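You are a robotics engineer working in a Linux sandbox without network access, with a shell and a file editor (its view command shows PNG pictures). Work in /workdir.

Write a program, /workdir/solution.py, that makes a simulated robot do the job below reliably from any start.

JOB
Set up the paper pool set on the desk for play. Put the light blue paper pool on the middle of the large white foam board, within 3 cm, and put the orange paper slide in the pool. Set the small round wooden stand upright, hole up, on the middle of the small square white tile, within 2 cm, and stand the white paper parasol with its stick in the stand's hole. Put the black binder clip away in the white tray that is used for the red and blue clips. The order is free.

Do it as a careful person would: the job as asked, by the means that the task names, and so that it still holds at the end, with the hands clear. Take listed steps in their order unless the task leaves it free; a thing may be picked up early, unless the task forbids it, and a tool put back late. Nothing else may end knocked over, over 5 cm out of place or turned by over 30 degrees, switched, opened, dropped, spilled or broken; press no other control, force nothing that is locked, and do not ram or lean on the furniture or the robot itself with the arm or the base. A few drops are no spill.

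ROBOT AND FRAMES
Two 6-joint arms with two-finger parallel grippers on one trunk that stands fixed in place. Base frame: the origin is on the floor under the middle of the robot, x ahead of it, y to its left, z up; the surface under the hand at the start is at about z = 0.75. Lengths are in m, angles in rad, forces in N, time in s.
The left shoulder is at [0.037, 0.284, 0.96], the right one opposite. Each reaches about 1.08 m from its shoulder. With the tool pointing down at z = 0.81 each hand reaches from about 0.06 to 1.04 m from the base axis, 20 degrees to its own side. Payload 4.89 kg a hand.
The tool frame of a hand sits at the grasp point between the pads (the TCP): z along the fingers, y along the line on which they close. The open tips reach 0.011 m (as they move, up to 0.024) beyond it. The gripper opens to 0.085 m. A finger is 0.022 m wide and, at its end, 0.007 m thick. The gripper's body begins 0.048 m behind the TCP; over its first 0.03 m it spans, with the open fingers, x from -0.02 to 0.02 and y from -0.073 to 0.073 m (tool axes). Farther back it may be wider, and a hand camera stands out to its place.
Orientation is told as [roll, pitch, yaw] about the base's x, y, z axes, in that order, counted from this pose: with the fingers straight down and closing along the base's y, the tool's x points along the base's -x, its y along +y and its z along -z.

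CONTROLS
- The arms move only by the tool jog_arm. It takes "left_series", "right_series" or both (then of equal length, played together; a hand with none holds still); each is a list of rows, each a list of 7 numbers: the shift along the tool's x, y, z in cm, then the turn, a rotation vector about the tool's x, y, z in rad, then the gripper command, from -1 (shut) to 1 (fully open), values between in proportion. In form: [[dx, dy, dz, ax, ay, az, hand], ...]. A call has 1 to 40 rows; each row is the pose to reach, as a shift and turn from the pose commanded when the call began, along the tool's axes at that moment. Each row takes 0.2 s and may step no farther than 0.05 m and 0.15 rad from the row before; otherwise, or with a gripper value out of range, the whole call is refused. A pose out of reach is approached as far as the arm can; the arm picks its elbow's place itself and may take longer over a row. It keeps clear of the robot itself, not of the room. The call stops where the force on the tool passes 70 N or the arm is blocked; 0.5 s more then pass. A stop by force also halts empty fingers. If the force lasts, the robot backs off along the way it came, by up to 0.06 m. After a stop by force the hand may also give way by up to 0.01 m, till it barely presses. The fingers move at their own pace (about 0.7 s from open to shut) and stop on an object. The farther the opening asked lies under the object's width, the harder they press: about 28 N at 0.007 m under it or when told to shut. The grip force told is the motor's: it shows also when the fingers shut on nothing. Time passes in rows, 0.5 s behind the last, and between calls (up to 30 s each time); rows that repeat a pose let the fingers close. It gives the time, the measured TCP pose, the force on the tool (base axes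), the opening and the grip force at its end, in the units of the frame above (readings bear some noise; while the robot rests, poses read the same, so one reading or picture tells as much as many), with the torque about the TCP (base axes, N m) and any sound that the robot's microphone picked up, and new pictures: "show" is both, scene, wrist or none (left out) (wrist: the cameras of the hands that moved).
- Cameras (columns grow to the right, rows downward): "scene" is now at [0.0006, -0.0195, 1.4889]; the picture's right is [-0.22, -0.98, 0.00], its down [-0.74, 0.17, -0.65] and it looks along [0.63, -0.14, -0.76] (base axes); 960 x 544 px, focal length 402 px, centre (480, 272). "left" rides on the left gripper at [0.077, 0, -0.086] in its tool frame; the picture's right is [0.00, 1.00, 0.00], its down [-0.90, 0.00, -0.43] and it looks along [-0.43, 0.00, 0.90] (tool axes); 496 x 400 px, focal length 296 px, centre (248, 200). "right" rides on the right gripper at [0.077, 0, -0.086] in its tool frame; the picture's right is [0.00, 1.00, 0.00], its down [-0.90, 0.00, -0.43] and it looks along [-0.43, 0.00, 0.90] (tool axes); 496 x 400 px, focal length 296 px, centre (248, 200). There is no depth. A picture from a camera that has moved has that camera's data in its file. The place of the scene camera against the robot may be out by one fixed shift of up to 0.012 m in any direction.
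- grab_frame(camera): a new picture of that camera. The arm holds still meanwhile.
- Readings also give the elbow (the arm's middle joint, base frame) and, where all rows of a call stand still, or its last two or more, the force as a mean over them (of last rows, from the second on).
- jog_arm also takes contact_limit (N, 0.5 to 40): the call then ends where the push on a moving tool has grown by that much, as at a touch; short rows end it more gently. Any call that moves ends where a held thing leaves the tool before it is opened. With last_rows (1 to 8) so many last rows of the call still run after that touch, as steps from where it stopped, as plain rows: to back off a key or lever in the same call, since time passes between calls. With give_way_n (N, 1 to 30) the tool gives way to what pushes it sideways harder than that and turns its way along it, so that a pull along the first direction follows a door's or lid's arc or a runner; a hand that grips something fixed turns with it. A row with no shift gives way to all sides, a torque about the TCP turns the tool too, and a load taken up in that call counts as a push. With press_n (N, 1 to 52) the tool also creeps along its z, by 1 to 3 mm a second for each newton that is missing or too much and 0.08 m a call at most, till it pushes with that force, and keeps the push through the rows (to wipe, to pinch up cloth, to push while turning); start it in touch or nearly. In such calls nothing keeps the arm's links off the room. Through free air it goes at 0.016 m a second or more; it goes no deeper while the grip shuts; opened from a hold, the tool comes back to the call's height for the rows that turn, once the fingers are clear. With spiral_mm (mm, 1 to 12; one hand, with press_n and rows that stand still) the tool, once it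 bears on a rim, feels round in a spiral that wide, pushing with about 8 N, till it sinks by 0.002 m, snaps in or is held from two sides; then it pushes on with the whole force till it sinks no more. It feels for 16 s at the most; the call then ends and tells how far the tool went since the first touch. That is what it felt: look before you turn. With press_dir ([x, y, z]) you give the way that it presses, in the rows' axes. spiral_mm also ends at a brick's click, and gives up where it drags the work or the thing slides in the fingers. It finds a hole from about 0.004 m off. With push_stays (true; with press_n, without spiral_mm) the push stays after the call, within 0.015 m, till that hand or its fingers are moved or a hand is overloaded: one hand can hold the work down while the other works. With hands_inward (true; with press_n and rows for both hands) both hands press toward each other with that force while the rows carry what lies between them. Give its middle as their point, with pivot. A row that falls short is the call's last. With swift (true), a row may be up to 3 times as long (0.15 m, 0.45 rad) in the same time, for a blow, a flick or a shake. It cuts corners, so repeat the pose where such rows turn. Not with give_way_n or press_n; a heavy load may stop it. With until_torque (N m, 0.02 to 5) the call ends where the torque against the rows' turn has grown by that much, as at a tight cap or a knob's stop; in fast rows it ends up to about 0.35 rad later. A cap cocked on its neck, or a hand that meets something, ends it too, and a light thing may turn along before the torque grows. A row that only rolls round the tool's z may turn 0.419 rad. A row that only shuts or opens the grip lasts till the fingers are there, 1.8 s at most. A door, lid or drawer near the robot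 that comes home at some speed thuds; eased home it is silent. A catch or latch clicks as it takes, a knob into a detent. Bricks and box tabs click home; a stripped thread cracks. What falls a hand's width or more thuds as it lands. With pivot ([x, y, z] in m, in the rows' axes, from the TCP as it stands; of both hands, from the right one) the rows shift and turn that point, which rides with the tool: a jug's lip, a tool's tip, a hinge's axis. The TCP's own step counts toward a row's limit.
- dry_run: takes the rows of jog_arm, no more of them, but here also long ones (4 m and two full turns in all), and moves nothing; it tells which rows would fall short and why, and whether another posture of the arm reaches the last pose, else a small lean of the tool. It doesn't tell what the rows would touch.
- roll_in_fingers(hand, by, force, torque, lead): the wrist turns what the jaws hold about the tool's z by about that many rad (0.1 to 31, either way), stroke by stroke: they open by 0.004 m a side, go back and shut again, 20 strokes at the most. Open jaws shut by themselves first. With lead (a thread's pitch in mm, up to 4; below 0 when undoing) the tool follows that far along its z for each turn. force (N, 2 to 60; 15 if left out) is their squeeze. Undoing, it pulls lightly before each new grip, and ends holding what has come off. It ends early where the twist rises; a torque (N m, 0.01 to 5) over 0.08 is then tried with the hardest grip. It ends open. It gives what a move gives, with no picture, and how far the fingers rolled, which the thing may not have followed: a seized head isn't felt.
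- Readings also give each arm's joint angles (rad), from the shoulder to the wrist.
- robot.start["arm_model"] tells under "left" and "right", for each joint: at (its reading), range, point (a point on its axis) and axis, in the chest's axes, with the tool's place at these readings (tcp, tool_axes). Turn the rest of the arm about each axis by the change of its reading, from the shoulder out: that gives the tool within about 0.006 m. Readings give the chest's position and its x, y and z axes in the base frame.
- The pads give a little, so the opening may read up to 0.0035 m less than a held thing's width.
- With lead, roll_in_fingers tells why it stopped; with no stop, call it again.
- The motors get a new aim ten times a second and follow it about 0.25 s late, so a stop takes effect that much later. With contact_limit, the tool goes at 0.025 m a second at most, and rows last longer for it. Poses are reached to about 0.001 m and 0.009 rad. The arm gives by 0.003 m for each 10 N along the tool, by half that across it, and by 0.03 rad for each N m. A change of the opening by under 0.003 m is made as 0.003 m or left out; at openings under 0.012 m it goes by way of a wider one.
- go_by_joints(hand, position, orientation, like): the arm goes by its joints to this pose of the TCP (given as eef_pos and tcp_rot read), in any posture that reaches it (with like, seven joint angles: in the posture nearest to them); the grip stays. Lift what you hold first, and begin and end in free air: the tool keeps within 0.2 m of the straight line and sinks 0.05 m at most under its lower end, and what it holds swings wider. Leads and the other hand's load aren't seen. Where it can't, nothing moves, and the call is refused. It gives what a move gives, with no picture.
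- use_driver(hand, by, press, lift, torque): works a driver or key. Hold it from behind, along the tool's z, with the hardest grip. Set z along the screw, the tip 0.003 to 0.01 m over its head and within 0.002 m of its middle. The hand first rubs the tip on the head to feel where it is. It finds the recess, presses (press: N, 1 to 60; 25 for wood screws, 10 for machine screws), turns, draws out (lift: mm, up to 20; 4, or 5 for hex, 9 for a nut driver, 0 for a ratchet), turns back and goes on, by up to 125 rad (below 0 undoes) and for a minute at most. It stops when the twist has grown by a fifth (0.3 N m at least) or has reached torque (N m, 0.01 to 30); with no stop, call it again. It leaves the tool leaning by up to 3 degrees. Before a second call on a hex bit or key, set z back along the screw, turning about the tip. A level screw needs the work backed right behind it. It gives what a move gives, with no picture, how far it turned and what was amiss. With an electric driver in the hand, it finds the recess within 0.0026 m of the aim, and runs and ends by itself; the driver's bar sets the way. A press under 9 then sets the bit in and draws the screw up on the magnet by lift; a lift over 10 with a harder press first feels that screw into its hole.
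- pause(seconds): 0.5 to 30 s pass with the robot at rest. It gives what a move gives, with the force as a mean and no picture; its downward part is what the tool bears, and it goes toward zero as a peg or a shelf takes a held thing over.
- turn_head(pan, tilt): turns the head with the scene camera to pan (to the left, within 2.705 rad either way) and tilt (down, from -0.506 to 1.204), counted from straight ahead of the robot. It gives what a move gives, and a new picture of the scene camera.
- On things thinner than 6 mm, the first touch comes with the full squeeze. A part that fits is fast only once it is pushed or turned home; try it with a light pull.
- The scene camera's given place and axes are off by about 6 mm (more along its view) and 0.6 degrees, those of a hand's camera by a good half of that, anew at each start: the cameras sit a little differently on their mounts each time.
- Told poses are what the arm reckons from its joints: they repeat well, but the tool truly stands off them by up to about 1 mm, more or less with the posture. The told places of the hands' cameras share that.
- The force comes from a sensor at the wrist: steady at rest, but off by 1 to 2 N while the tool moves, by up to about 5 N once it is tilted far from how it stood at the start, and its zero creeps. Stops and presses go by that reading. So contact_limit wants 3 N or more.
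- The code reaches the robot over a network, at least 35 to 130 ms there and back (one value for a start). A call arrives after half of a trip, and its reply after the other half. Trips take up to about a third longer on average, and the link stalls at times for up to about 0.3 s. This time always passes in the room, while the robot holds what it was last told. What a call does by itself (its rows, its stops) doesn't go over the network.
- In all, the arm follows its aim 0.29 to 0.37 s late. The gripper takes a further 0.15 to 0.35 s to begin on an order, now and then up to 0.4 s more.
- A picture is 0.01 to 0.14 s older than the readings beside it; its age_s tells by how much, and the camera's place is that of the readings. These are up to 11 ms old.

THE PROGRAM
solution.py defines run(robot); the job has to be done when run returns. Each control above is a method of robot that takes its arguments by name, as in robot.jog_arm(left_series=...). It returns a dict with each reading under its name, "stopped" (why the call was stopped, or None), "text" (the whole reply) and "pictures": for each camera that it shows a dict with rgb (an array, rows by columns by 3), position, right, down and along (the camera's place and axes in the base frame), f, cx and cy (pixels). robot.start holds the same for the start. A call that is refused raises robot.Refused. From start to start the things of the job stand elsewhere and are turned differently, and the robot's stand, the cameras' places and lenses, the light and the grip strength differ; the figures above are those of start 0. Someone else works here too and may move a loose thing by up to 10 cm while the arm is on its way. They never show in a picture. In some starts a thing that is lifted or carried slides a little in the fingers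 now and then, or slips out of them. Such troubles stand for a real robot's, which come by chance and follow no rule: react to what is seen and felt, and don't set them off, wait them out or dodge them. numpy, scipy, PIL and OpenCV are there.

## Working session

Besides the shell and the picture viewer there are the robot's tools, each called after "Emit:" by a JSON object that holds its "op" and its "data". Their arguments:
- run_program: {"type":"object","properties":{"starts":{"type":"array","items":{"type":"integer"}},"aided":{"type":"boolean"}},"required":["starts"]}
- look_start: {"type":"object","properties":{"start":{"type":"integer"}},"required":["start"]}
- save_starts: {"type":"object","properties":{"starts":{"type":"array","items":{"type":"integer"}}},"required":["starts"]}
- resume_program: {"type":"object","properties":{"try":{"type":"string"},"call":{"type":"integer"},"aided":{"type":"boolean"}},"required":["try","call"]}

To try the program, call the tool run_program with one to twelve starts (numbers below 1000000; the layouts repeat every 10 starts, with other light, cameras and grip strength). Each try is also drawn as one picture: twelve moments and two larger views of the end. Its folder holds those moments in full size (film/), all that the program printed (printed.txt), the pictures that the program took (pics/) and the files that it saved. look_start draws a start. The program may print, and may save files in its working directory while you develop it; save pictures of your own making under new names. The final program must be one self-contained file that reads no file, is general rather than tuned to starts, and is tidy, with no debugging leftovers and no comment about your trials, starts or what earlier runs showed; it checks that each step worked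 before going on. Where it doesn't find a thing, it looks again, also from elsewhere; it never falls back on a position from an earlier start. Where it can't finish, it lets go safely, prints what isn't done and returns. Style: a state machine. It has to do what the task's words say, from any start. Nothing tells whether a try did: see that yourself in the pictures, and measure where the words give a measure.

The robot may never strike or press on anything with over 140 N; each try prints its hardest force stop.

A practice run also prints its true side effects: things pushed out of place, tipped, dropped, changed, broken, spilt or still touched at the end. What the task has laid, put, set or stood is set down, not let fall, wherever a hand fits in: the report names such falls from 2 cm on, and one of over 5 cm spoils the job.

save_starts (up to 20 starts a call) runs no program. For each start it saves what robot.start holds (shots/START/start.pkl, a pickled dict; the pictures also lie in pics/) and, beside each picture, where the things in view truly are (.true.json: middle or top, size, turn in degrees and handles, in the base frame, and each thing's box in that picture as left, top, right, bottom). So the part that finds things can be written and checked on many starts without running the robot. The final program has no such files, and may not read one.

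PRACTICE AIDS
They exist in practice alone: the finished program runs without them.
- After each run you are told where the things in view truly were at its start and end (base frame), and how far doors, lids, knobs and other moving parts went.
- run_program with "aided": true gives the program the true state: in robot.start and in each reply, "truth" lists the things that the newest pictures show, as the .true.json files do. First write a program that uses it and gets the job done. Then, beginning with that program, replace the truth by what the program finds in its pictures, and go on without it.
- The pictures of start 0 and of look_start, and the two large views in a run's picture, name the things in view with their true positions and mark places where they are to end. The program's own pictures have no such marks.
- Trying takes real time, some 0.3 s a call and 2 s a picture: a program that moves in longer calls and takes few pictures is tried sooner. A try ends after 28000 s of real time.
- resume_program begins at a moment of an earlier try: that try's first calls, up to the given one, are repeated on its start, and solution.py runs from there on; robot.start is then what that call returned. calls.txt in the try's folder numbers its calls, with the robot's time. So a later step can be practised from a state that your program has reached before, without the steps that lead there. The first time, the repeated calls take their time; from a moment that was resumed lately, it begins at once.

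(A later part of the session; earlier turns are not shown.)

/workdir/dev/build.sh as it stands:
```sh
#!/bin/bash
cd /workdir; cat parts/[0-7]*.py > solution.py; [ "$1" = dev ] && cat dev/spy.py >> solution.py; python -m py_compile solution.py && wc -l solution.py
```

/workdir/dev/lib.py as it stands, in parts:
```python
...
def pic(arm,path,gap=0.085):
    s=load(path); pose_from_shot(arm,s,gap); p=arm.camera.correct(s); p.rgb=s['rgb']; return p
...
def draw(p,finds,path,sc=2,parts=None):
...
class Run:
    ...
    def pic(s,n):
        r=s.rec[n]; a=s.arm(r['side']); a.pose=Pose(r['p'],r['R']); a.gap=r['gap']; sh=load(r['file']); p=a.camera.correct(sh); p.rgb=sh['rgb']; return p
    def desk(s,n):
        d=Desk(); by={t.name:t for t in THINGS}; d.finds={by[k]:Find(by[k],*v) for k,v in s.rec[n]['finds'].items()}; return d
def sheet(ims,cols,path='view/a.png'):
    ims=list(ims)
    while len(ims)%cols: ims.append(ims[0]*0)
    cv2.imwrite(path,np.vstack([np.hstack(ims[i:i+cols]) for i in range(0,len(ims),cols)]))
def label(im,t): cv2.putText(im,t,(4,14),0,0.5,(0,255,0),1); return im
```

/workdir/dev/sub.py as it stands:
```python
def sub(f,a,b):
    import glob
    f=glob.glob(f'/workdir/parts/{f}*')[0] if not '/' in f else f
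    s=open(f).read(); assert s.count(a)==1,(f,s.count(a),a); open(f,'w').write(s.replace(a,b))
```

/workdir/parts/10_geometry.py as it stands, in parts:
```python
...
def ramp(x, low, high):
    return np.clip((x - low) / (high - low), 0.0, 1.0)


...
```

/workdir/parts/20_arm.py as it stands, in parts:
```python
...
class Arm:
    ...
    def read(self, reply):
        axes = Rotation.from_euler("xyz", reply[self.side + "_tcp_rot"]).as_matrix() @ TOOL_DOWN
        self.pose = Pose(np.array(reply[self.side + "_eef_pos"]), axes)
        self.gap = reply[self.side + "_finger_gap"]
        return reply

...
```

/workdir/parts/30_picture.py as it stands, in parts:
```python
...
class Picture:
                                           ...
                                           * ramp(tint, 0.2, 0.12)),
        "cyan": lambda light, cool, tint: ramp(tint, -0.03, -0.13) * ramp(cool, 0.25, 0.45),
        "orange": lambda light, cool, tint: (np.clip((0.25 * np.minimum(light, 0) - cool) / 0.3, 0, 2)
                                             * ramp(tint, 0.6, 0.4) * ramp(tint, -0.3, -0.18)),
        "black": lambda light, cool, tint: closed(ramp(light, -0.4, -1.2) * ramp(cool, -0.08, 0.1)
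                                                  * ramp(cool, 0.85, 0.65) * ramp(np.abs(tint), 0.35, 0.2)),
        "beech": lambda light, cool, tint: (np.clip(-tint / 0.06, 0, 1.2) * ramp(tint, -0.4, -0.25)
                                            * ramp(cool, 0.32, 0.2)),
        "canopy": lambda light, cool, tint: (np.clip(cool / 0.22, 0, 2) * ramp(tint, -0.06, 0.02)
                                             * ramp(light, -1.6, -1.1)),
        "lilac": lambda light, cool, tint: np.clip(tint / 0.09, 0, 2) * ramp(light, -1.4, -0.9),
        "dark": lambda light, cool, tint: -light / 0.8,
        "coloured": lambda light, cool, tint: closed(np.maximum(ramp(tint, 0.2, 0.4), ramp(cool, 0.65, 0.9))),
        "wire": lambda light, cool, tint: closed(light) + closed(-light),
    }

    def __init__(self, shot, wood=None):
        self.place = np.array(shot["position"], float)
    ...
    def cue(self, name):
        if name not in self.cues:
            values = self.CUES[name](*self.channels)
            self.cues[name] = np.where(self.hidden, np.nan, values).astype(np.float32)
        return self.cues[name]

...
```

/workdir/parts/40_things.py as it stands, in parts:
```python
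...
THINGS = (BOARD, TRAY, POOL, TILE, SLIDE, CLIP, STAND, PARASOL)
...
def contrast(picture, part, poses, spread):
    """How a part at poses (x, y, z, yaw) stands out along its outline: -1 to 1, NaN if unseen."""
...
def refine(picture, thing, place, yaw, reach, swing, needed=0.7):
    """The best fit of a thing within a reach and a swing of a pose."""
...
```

View /workdir/view/a.png

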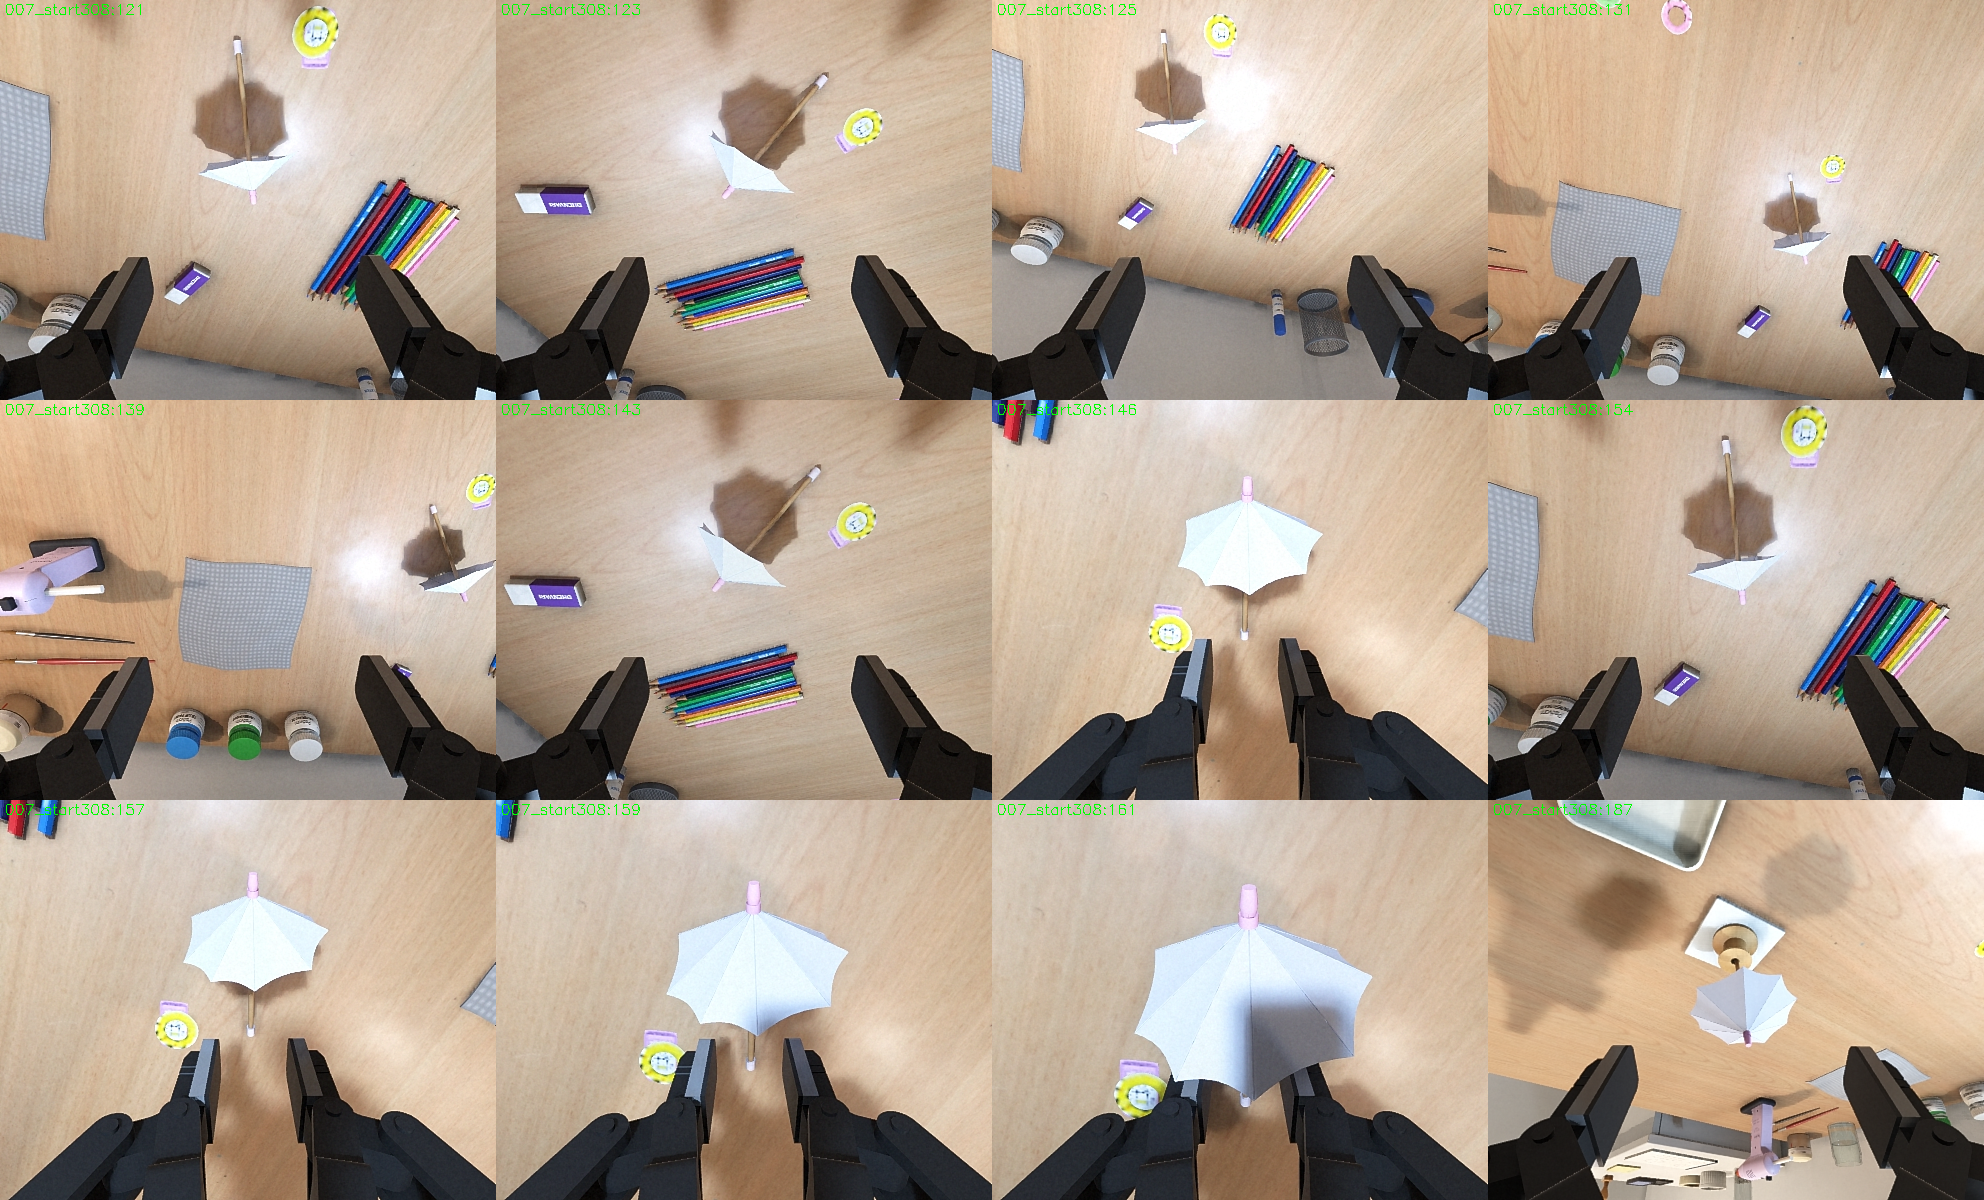

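```bash
cd /workdir; cat > dev/cue.py <<'E'
# cue.py run:n,n  thing cue,cue
exec(open('dev/lib.py').read())
ims=[]
th={t.name:t for t in THINGS}[sys.argv[1]]; cues=sys.argv[2].split(',')
for a in sys.argv[3:]:
    name,ns=a.split(':'); R=Run(name)
    for n in map(int,ns.split(',')):
        p=R.pic(n); d=R.desk(n); f=d.finds[th]
        f=refine(p,th,f.place,f.yaw,0.008,0.2,0.5)
        print(name,n,'wood',p.wood,'score %.2f'%f.score,[ (q.cue,round(float(np.nanmean(contrast(p,q,np.r_[f.place,f.yaw][None],0.0036))),2)) for q in th.parts])
        ims.append(draw(p,[f],None,1))
        for c in cues:
            v=p.cue(c) if not c.isdigit() else p.channels[int(c)]*[0.8,2,5][int(c)]+0.75
            ims.append(label(cv2.cvtColor(np.clip(np.nan_to_num(v)*160,0,255).astype(np.uint8),cv2.COLOR_GRAY2BGR),c))
sheet(ims,len(cues)+1)
E
python3 dev/cue.py parasol canopy,1,2 007_start308:121,123,146
```

```text
007_start308 121 wood [ 5.1806 -0.3605 -0.0288] score 0.15 [('canopy', 0.12), ('lilac', 0.97), ('lilac', 0.68), ('beech', 0.64)]
007_start308 123 wood [ 5.133  -0.3605 -0.0288] score 0.37 [('canopy', 0.25), ('lilac', 0.98), ('lilac', 0.89), ('beech', 0.72)]
007_start308 146 wood [ 5.2383 -0.3605 -0.0288] score 0.11 [('canopy', 0.05), ('lilac', 0.98), ('lilac', 0.44), ('beech', 0.56)]
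```

View /workdir/view/a.png

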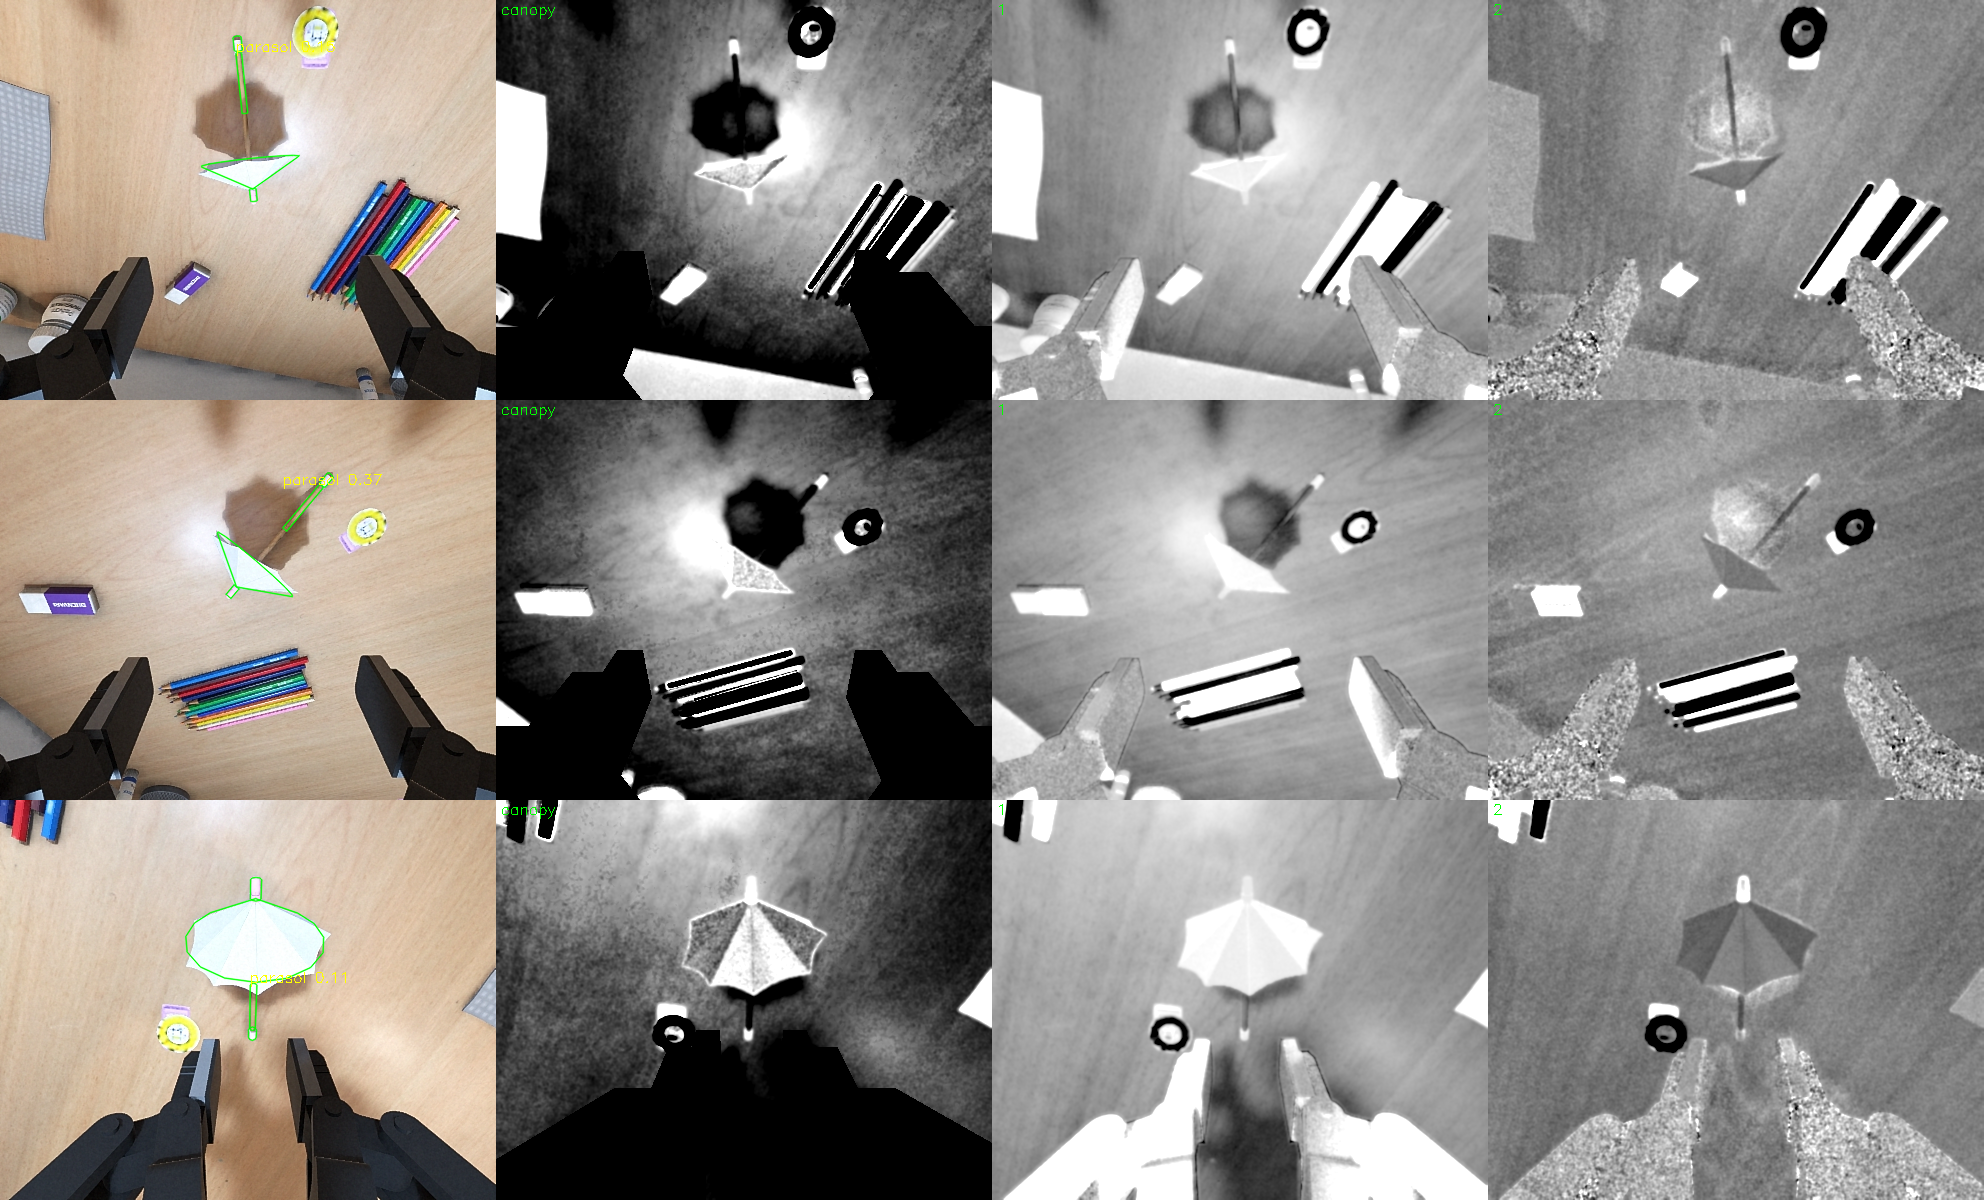

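```bash
cd /workdir; for s in 101 204; do echo == $s; grep -E "TROUBLE|spot|still|sight|offset|plan|lift|END|cam" runs/007_start$s/log.txt | cut -c1-90 | awk '{$1=$1};1' | paste -sd'|' | fold -w 4000; done
```

```text
== 101
0.0 cam shifts [array([ 3.4, -3.4, -1.5]), array([-0.8, 4.5, 2.9])]|7.3 spot foam board 0.63 (0.530 0.049 0.750) 90|7.3 spot tile 0.44 (0.926 -0.211 0.750) 10 err 260 -37|7.3 spot slide 0.85 (0.749 -0.032 0.750) 338 err -2 3|7.3 spot stand 0.67 (0.730 -0.307 0.750) 0 err -0 -1|12.6 spot foam board 0.41 (0.979 -0.490 0.750) 89|12.6 spot tile 0.93 (0.666 -0.173 0.750) 39 err 0 1|12.6 spot slide 0.71 (0.751 -0.034 0.750) 338 err 1 1|12.6 spot black clip 0.40 (0.837 0.091 0.750) 269 err 86 -18 yawerr -141|12.6 spot stand 0.82 (0.729 -0.306 0.750) 0 err -1 -0|12.6 spot parasol 0.52 (0.885 -0.215 0.750) 26 err -2 -1|23.3 spot pool 0.92 (0.908 0.146 0.750) 174 err -3 2 yawerr 0|23.3 spot tile 0.39 (0.900 -0.262 0.750) 65 err 234 -88|23.3 spot slide 0.86 (0.749 -0.035 0.750) 335 err -2 -1|23.3 spot black clip 0.81 (0.751 0.111 0.750) 411 err -0 2 yawerr 1|23.3 spot parasol 0.60 (0.887 -0.216 0.750) 41 err 3 -9|28.6 spot foam board 0.79 (0.530 0.051 0.750) 90 err -0 1|28.6 spot slide 0.90 (0.750 -0.033 0.750) 337 err -1 1|28.6 spot black clip 0.45 (0.748 0.112 0.750) 55 err -3 3 yawerr 5|33.1 spot foam board 0.82 (0.530 0.051 0.750) 90 err 0 1|33.1 spot pool none|36.8 spot pool 0.92 (0.909 0.145 0.750) 174 err -2 1 yawerr -0|36.8 plan left cost 1.40 goal [0.53 0.051 0.755]|39.4 still pool 0.92 (0.909 0.146 0.750) 174 err -2 2 yawerr 0|42.0 still pool 0.92 (0.909 0.146 0.750) 174 err -2 2 yawerr -0|44.3 still pool 0.92 (0.909 0.145 0.750) 173 err -2 1 yawerr -1|46.9 lift 0.032|64.8 spot foam board 0.74 (0.531 0.052 0.750) 90 err 1 2|64.8 spot pool 0.92 (0.526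 0.050 0.755) 91 err -0 2 yawerr 1|67.1 spot pool 0.92 (0.526 0.050 0.755) 91 err 0 2 yawerr 1|67.1 spot slide none|70.2 spot slide 0.87 (0.750 -0.035 0.750) 335 err -1 -0|70.2 plan left cost 1.09 goal [0.51 0.05 0.756]|73.7 still slide 0.96 (0.751 -0.036 0.750) 335 err -0 -1|76.3 still slide 0.97 (0.751 -0.036 0.750) 335 err 0 -1|78.6 still slide 0.85 (0.750 -0.035 0.750) 335 err -0 -0|81.0 lift 0.049|101.7 spot pool 0.92 (0.526 0.050 0.755) 90 err 0 2 yawerr 0|101.7 spot slide 0.92 (0.509 0.050 0.756) 272 err 0 -1|105.1 spot tray 0.92 (0.419 -0.360 0.750) 91 err 2 5|114.3 spot tray 0.80 (0.417 -0.364 0.750) 91 err 0 1|114.3 spot black clip none|118.9 spot black clip 0.86 (0.750 0.109 0.750) 411 err -1 -0 yawerr 1|118.9 plan left cost 3.02 goal [ 0.417 -0.382 0.754]|131.4 still black clip 0.81 (0.751 0.108 0.750) 411 err -0 -1 yawerr 1|133.9 still black clip 0.78 (0.751 0.108 0.750) 412 err -0 -1 yawerr 2|136.4 still black clip 0.80 (0.750 0.108 0.750) 409 err -1 -1 yawerr -1|139.0 lift 0.032|165.3 spot tray 0.79 (0.417 -0.364 0.750) 91 err 0 1|165.3 spot black clip 0.83 (0.415 -0.383 0.754) 451 err -2 1 yawerr -180|168.7 spot tile none|173.7 spot tile 0.94 (0.666 -0.176 0.750) 39 err -0 -2|173.7 spot stand none|178.1 spot stand 0.94 (0.729 -0.306 0.750) 0 err -1 0|178.1 plan right cost 0.71 goal [ 0.666 -0.176 0.756]|180.3 still stand 0.90 (0.729 -0.306 0.750) 0 err -1 -0|182.8 still stand 0.86 (0.729 -0.306 0.750) 0 err -1 -0|185.3 still stand 0.82 (0.729 -0.306 0.750) 0 err -1 0|188.5 lift 0.020|202.8 spot tile 0.52 (0.665 -0.173 0.750) 39 err -1 1|202.8 spot stand 0.50 (0.667 -0.175 0.756) 0 err -0 1|202.8 spot stand 0.50 (0.667 -0.175 0.756) 0 err -0 1|202.8 sight canopy [-2.5 9.5] 0.19|206.3 spot parasol 0.47 (0.885 -0.215 0.750) 26 err -2 -2|206.3 plan right cost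 1.70 goal [ 0.678 -0.144 0.854]|214.8 still parasol 0.63 (0.886 -0.215 0.750) 26 err -1 -1|217.3 still parasol 0.61 (0.886 -0.215 0.750) 26 err -1 -1|219.7 still parasol 0.58 (0.886 -0.213 0.750) 23 err -1 2|222.3 lift 0.020|245.8 sight beech [-0.6 0.4] 0.73|245.8 sight beech [-0. 0.1] 0.75|245.8 sight lilac [-0.9 1.4] 0.76|245.8 sight lilac [-2.3 1.4] 0.66|245.8 offset [1. 2. 2.1]|245.8 sight canopy [-0.2 -3.1] 0.35|245.8 sight canopy [-1.6 1.1] 0.58|245.8 offset [ 0.4 1.6 -0.9]|254.5 sight beech [-0.1 -0.1] 0.69|254.5 sight beech [-0.8 0.5] 0.68|254.5 sight lilac [0.6 0.7] 0.62|254.5 sight lilac [-0.1 0.4] 0.81|25
4.5 offset [ 0.1 -0.7 0.4]|254.5 sight canopy [ 0.1 -0.1] 0.56|254.5 sight canopy [-0.6 -4. ] 0.39|254.5 offset [ 0.6 -0.3 -2.2]|259.2 sight beech [-0.8 -0. ] 0.57|279.4 spot stand 0.49 (0.667 -0.175 0.756) 0 err -0 1|279.4 sight canopy [-0.1 -2.5] 0.46|282.7 spot foam board 0.76 (0.530 0.050 0.750) 90 err 0 0|282.7 spot pool 0.86 (0.525 0.049 0.755) 91 err -1 1 yawerr 1|285.1 spot pool 0.92 (0.526 0.049 0.755) 91 err -0 1 yawerr 1|285.1 spot slide 0.88 (0.509 0.049 0.756) 272 err -0 -2|289.0 spot tray 0.78 (0.417 -0.364 0.750) 91 err 0 1|289.0 spot black clip 0.83 (0.415 -0.383 0.754) 451 err -2 1 yawerr -180|292.4 spot tile 0.57 (0.665 -0.174 0.750) 38 err -1 0|292.4 spot stand 0.51 (0.667 -0.175 0.756) 0 err -0 1|292.4 spot stand 0.49 (0.667 -0.175 0.756) 0 err -0 1|292.4 sight canopy [-0.4 -0.9] 0.38|297.6 END real 526 s, calls 143
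== 204
0.0 cam shifts [array([ 2.4, -2.9, 0.7]), array([-3.1, -3. , 0.2])]|6.7 spot tray 0.73 (0.539 -0.281 0.750) 158 err 1 2|6.7 spot tile 0.99 (0.496 -0.088 0.750) 4 err 1 1|6.7 spot slide 0.90 (0.805 0.020 0.750) 339 err 4 4|6.7 spot stand 0.59 (0.736 -0.056 0.750) 0 err 2 1|6.7 spot parasol 0.39 (0.486 -0.115 0.756) 239 err -411 84|12.3 spot tile 0.37 (0.982 -0.443 0.750) -5 err 487 -354|12.3 spot slide 0.92 (0.802 0.019 0.750) 339 err 2 4|12.3 spot stand 0.77 (0.735 -0.055 0.750) 0 err 1 2|12.3 spot parasol 0.77 (0.937 -0.165 0.750) 26 err 0 -1|23.4 spot foam board 0.38 (0.836 0.196 0.750) 158 err 256 96|23.4 spot pool 0.92 (0.803 0.210 0.755) 159 err 1 1 yawerr 2|23.4 spot tile 0.42 (0.633 0.017 0.750) 89 err 138 106|23.4 spot slide 0.90 (0.804 0.014 0.750) 336 err 3 -1|23.4 spot black clip 0.70 (0.881 0.053 0.750) 35 err 2 2 yawerr 2|23.4 spot stand 0.87 (0.737 -0.057 0.750) 0 err 3 0|28.7 spot foam board 0.78 (0.584 0.101 0.750) 90 err 4 1|28.7 spot pool 0.79 (0.805 0.211 0.750) 157 err 3 2 yawerr -0|28.7 spot tile 0.98 (0.499 -0.088 0.750) 4 err 4 1|28.7 spot slide 0.96 (0.807 0.015 0.750) -23 err 7 -0|28.7 spot black clip 0.45 (0.884 0.055 0.750) 35 err 5 4 yawerr 2|28.7 spot stand 0.71 (0.741 -0.058 0.750) 0 err 7 -1|33.2 spot foam board 0.88 (0.584 0.101 0.750) 90 err 4 1|33.2 spot pool none|36.2 spot pool 0.92 (0.803 0.210 0.750) 158 err 1 1 yawerr 1|36.2 plan left cost 0.94 goal [0.584 0.101 0.755]|38.5 still pool 0.85 (0.803 0.210 0.750) 159 err 1 1 yawerr 2|40.9 still pool 0.92 (0.802 0.210 0.750) 159 err 0 1 yawerr 2|43.0 still pool 0.92 (0.802 0.210 0.750) 159 err 0 1 yawerr 2|45.5 lift 0.020|61.7 spot foam board 0.73 (0.586 0.101 0.750) 90 err 5 1|61.7 spot pool 0.92 (0.584 0.102 0.755) 90 err 3 1 yawerr 1|63.9 spot pool 0.92 (0.583 0.102 0.755) 90 err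 2 1 yawerr 1|63.9 spot slide none|66.8 spot slide 0.95 (0.803 0.015 0.750) 337 err 2 -0|66.8 plan left cost 1.20 goal [0.599 0.102 0.756]|70.5 still slide 0.87 (0.802 0.017 0.750) 337 err 1 1|73.1 still slide 0.67 (0.801 0.016 0.750) 337 err 1 0|75.5 still slide 0.87 (0.801 0.017 0.750) 338 err 1 1|77.8 lift 0.048|98.2 spot pool 0.92 (0.583 0.102 0.755) 90 err 2 1 yawerr 1|98.2 spot slide 0.92 (0.602 0.103 0.756) 269 err 3 -1|101.9 spot tray 0.89 (0.542 -0.282 0.750) 159 err 4 1|101.9 spot black clip none|106.0 spot black clip 0.81 (0.880 0.052 0.750) 34 err 1 1 yawerr 1|106.0 plan left cost 3.65 goal [ 0.525 -0.275 0.754]|110.2 still black clip 0.70 (0.879 0.051 0.750) 33 err -0 -0 yawerr -0|112.8 still black clip 0.74 (0.879 0.051 0.750) 36 err 0 -0 yawerr 3|115.2 still black clip 0.49 (0.877 0.052 0.750) 31 err -2 1 yawerr -2|118.1 lift 0.034|143.4 spot tray 0.86 (0.541 -0.281 0.750) 159 err 3 2|143.4 spot black clip 0.75 (0.524 -0.274 0.754) 531 err -0 2 yawerr -2|146.5 spot tile 0.99 (0.498 -0.089 0.750) 4 err 3 0|146.5 spot stand none|149.6 spot stand 0.94 (0.736 -0.057 0.750) 0 err 2 0|149.6 plan left cost 1.03 goal [ 0.498 -0.089 0.756]|151.9 still stand 0.89 (0.736 -0.057 0.750) 0 err 2 0|154.3 still stand 0.84 (0.736 -0.057 0.750) 0 err 2 0|156.6 still stand 0.83 (0.735 -0.056 0.750) 0 err 1 1|159.7 lift 0.020|174.5 spot tile 0.62 (0.498 -0.089 0.750) 3 err 3 0|174.5 spot stand 0.89 (0.500 -0.089 0.756) 0 err 3 -0|174.5 spot stand 0.88 (0.500 -0.089 0.756) 0 err 3 -0|174.5 sight canopy [ 4.5 19.3] 0.17|184.9 spot parasol 0.81 (0.936 -0.165 0.750) 26 err -1 -1|184.9 plan right cost 2.03 goal [ 0.5 -0.056 0.854]|193.4 still parasol 0.66 (0.936 -0.166 0.750) 26 err -1 -2|195.8 still parasol 0.71 (0.936 -0.166 0.750) 26 err -1 -2|198.2 still parasol 0.69 (0.936 -0.166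 0.750) 26 err -2 -3|200.7 lift 0.020|226.6 sight beech [1. 0.7] 0.74|226.6 sight beech [-0.9 -1. ] 0.56|226.6 sight lilac [-3.5 1.6] 0.78|226.6 sight lilac [0.4 4. ] 0.57|226.6 offset [ 3.5 -0.8 1.9]|226.6 sight canopy [-3.2 -2. ] 0.38|226.6 sight canopy [-0.6 2.8] 0.59|226.6 offset [3.3 0.2 0.2]|240.2 sight beech [-1. -1.] 0.48|240.2 sight beech [0.4 0.6] 0.69|240.2 sight lilac [-0.5 -0.1] 0.55|
240.2 sight lilac [ 0.5 -1.3] 0.83|240.2 offset [-0.5 0.6 -0.4]|240.2 sight canopy [ 0.4 -0.7] 0.55|240.2 sight canopy [ 0.6 -4.6] 0.48|240.2 offset [-0.6 -0.3 -2.7]|244.7 sight beech [0.6 0.9] 0.60|269.7 spot stand 0.85 (0.500 -0.089 0.756) 0 err 3 0|269.7 sight canopy [6.3 6.4] 0.69|272.6 spot foam board 0.73 (0.586 0.101 0.750) 90 err 5 1|272.6 spot pool 0.92 (0.584 0.102 0.755) 90 err 3 1 yawerr 1|274.8 spot pool 0.92 (0.583 0.102 0.755) 90 err 2 1 yawerr 1|274.8 spot slide 0.92 (0.602 0.103 0.756) 269 err 3 -1|278.4 spot tray 0.89 (0.542 -0.282 0.750) 159 err 4 1|278.4 spot black clip 0.77 (0.524 -0.274 0.754) 172 err -0 2 yawerr -1|281.5 spot tile 0.63 (0.497 -0.089 0.750) 3 err 2 0|281.5 spot stand 0.86 (0.500 -0.089 0.756) 0 err 3 -0|281.5 spot stand 0.87 (0.500 -0.089 0.756) 0 err 3 -0|281.5 sight canopy [6.3 6.3] 0.66|287.2 END real 523 s, calls 143
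```

View /workdir/runs/007_start308/film.png

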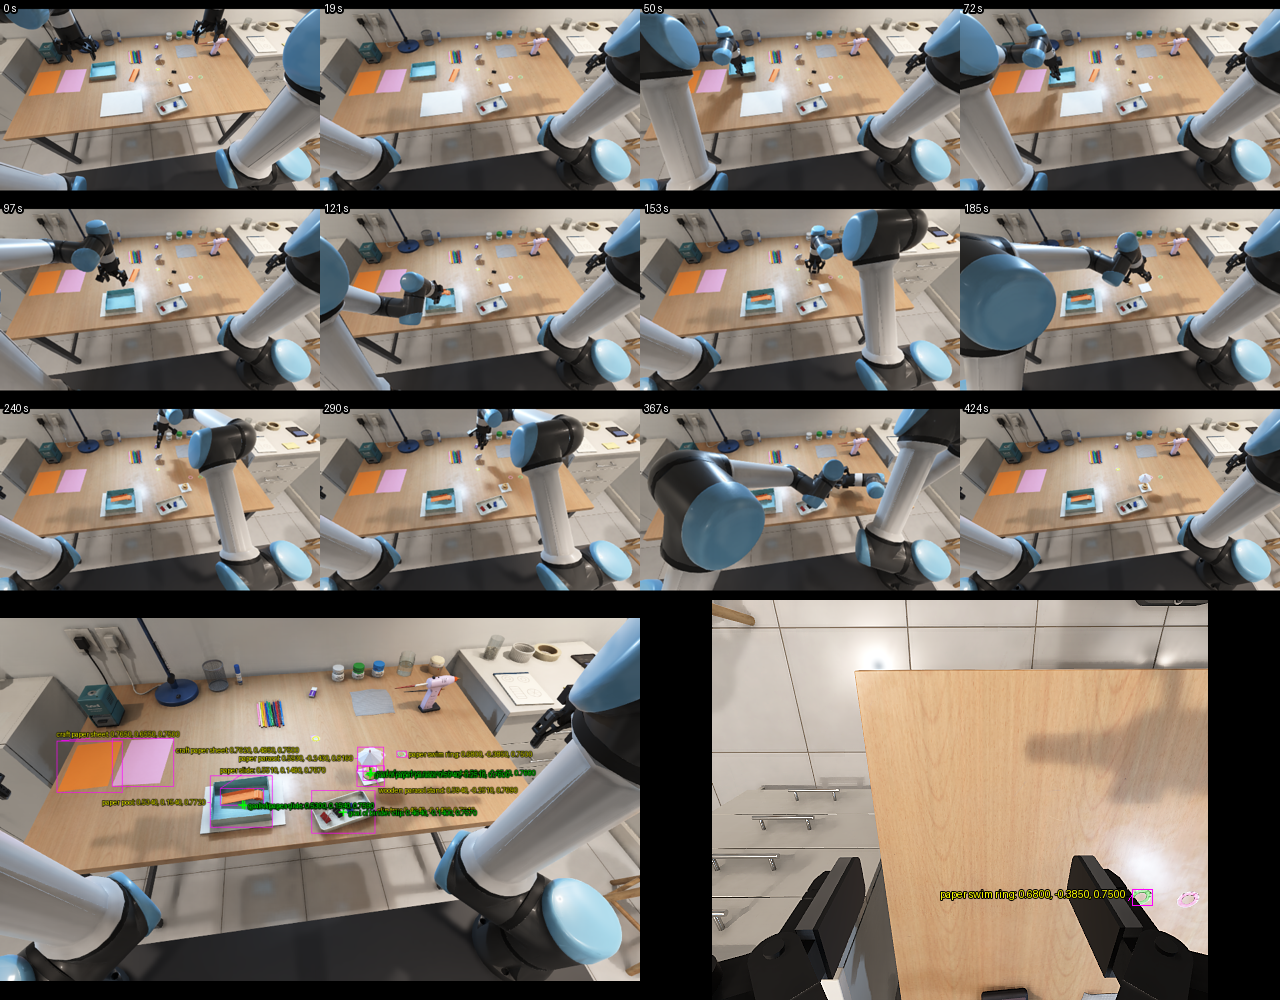

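```bash
cd /workdir; grep -E "pic" runs/007_start101/log.txt | tail -22 | awk '{print $1,$3}' | paste -sd' '; python3 dev/cue.py stand beech,1,2 007_start101:107,141 2>&1 | tail -3
```

```text
178.1 084_right 180.3 086_right 182.8 088_right 185.3 090_right 192.8 095_right 202.8 101_right 202.8 102_right 206.3 104_right 214.8 107_right 217.3 109_right 219.7 111_right 239.1 118_left 245.8 120_left 247.8 122_left 254.5 124_left 259.2 127_left 279.4 133_right 282.7 135_right 285.1 137_right 289.0 139_right 292.4 141_right 292.4 142_right
  print(name,n,'wood',p.wood,'score %.2f'%f.score,[ (q.cue,round(float(np.nanmean(contrast(p,q,np.r_[f.place,f.yaw][None],0.0036))),2)) for q in th.parts])
007_start101 107 wood [ 5.2244 -0.3911 -0.0137] score 0.00 [('beech', nan), ('dark', nan)]
007_start101 141 wood [ 5.2456 -0.3911 -0.0137] score 0.51 [('beech', 0.56), ('dark', 0.98)]
```

```bash
cd /workdir; python3 dev/cue.py stand beech,1,2 007_start101:101,133 2>&1 | tail -3; cp view/a.png view/b.png; python3 dev/cue.py parasol canopy,1,2 007_start101:104 | tail -1;  python3 -c "
import cv2,numpy as np
cv2.imwrite('view/a.png',np.vstack([cv2.imread('view/b.png'),cv2.imread('view/a.png')]))"
```

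```text
007_start101 101 wood [ 5.2148 -0.3911 -0.0137] score 0.50 [('beech', 0.54), ('dark', 1.0)]
007_start101 133 wood [ 5.2375 -0.3911 -0.0137] score 0.49 [('beech', 0.53), ('dark', 0.97)]
007_start101 104 wood [ 5.1926 -0.3911 -0.0137] score 0.48 [('canopy', 0.45), ('lilac', 0.99), ('lilac', 0.85), ('beech', 0.82)]
```

View /workdir/view/a.png

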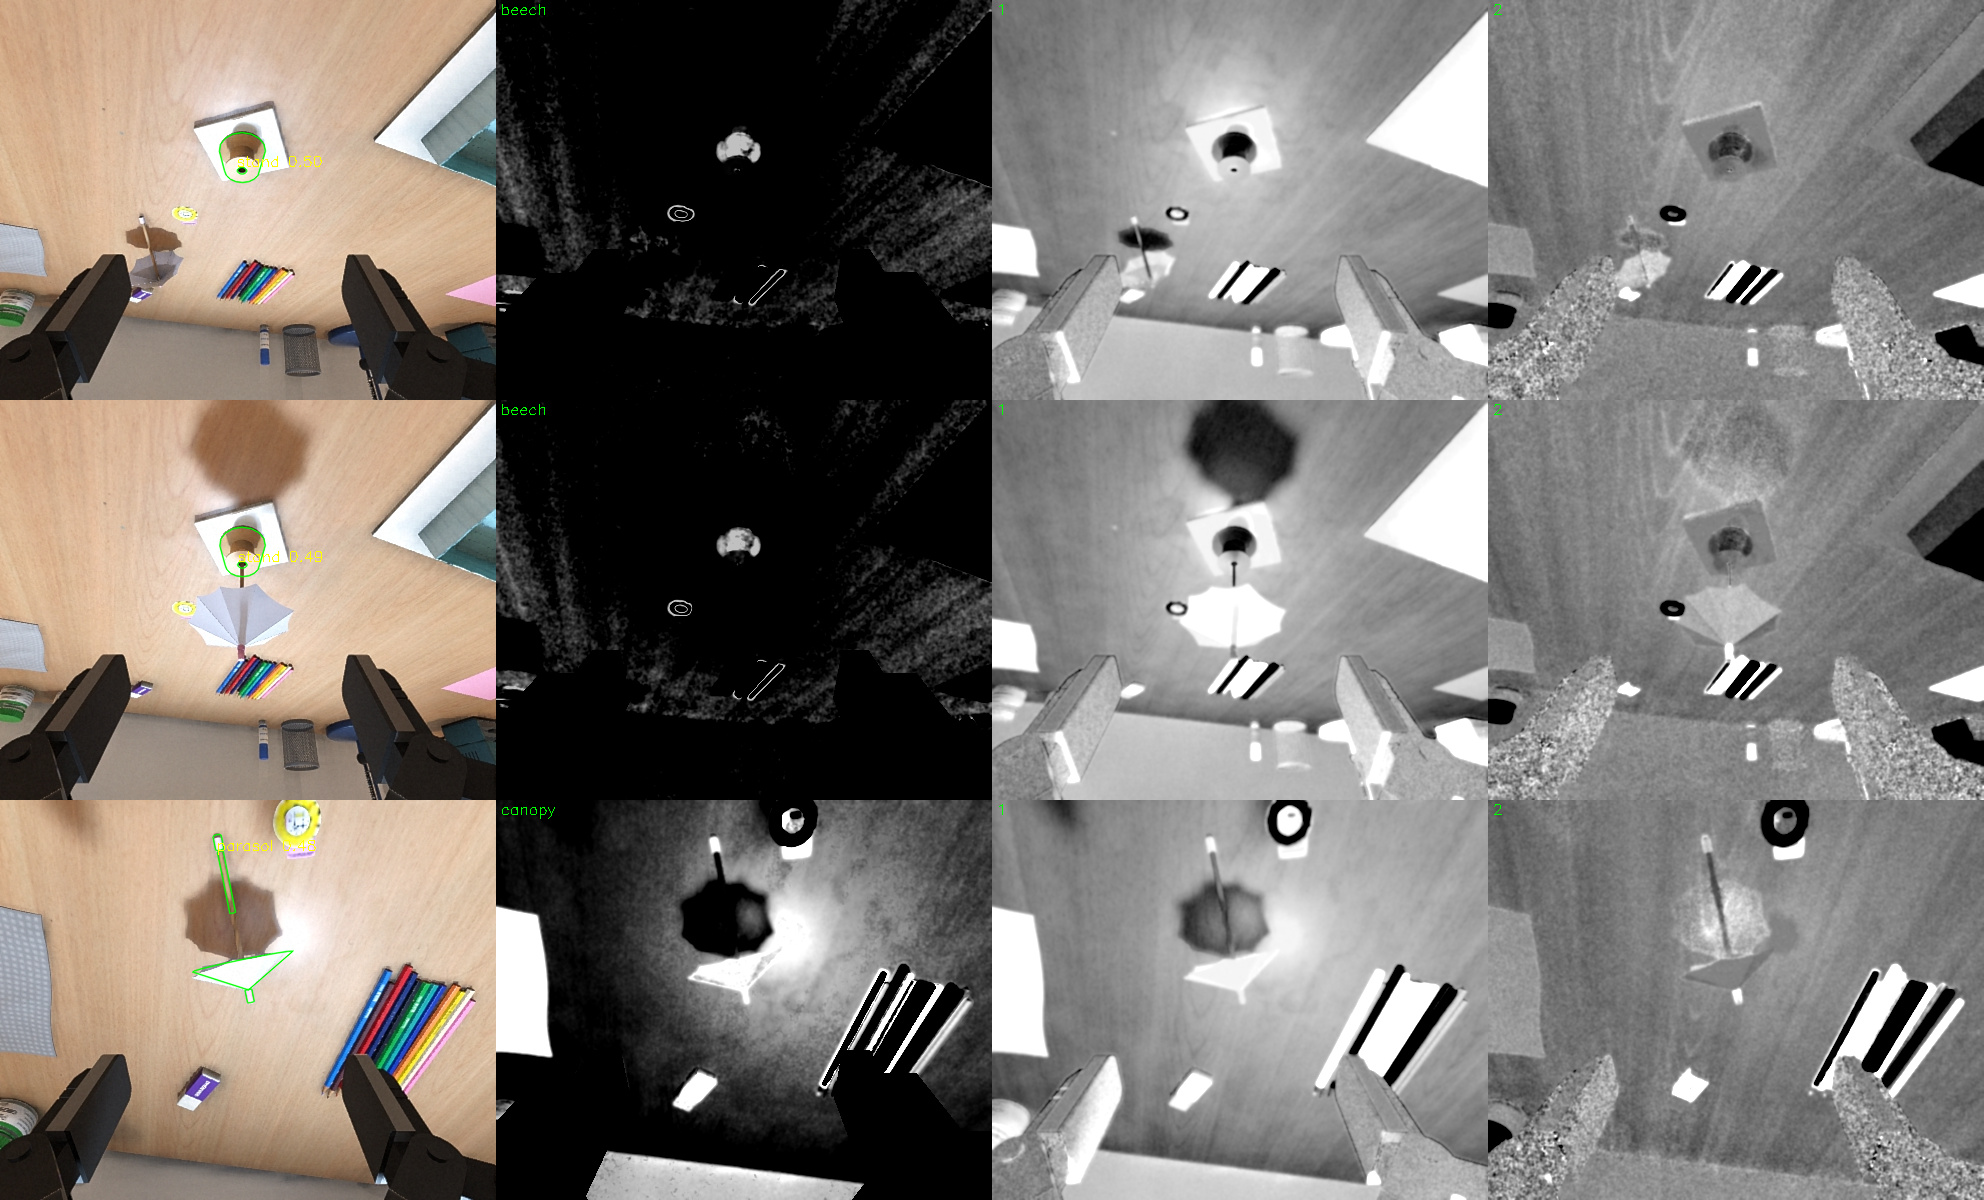

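```bash
cd /workdir; python3 - <<'E'
exec(open('dev/sub.py').read())
sub('30','''(np.clip(cool / 0.22, 0, 2) * ramp(tint, -0.06, 0.02)
                                             * ramp(light, -1.6, -1.1)),''','''(np.clip(cool / 0.22, 0, 2) * ramp(light, -1.6, -1.1)
                                             * ramp(tint + 0.5 * np.maximum(light, 0), -0.06, 0.02)),''')
E
python3 dev/cue.py parasol canopy 007_start308:121,123,146,154,157 007_start101:104,107; dev/build.sh dev
```

```text
007_start308 121 wood [ 5.1806 -0.3605 -0.0288] score 0.49 [('canopy', 0.51), ('lilac', 0.97), ('lilac', 0.67), ('beech', 0.65)]
007_start308 123 wood [ 5.133  -0.3605 -0.0288] score 0.58 [('canopy', 0.58), ('lilac', 0.98), ('lilac', 0.91), ('beech', 0.71)]
007_start308 146 wood [ 5.2383 -0.3605 -0.0288] score 0.70 [('canopy', 0.8), ('lilac', 0.98), ('lilac', 0.74), ('beech', 0.45)]
007_start308 154 wood [ 5.1361 -0.3605 -0.0288] score 0.56 [('canopy', 0.61), ('lilac', 0.99), ('lilac', 0.63), ('beech', 0.7)]
007_start308 157 wood [ 5.2189 -0.3605 -0.0288] score 0.70 [('canopy', 0.8), ('lilac', 0.99), ('lilac', 0.67), ('beech', 0.48)]
007_start101 104 wood [ 5.1926 -0.3911 -0.0137] score 0.62 [('canopy', 0.64), ('lilac', 0.99), ('lilac', 0.85), ('beech', 0.82)]
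007_start101 107 wood [ 5.2244 -0.3911 -0.0137] score 0.75 [('canopy', 0.82), ('lilac', 0.99), ('lilac', 0.86), ('beech', 0.6)]
1339 solution.py
```

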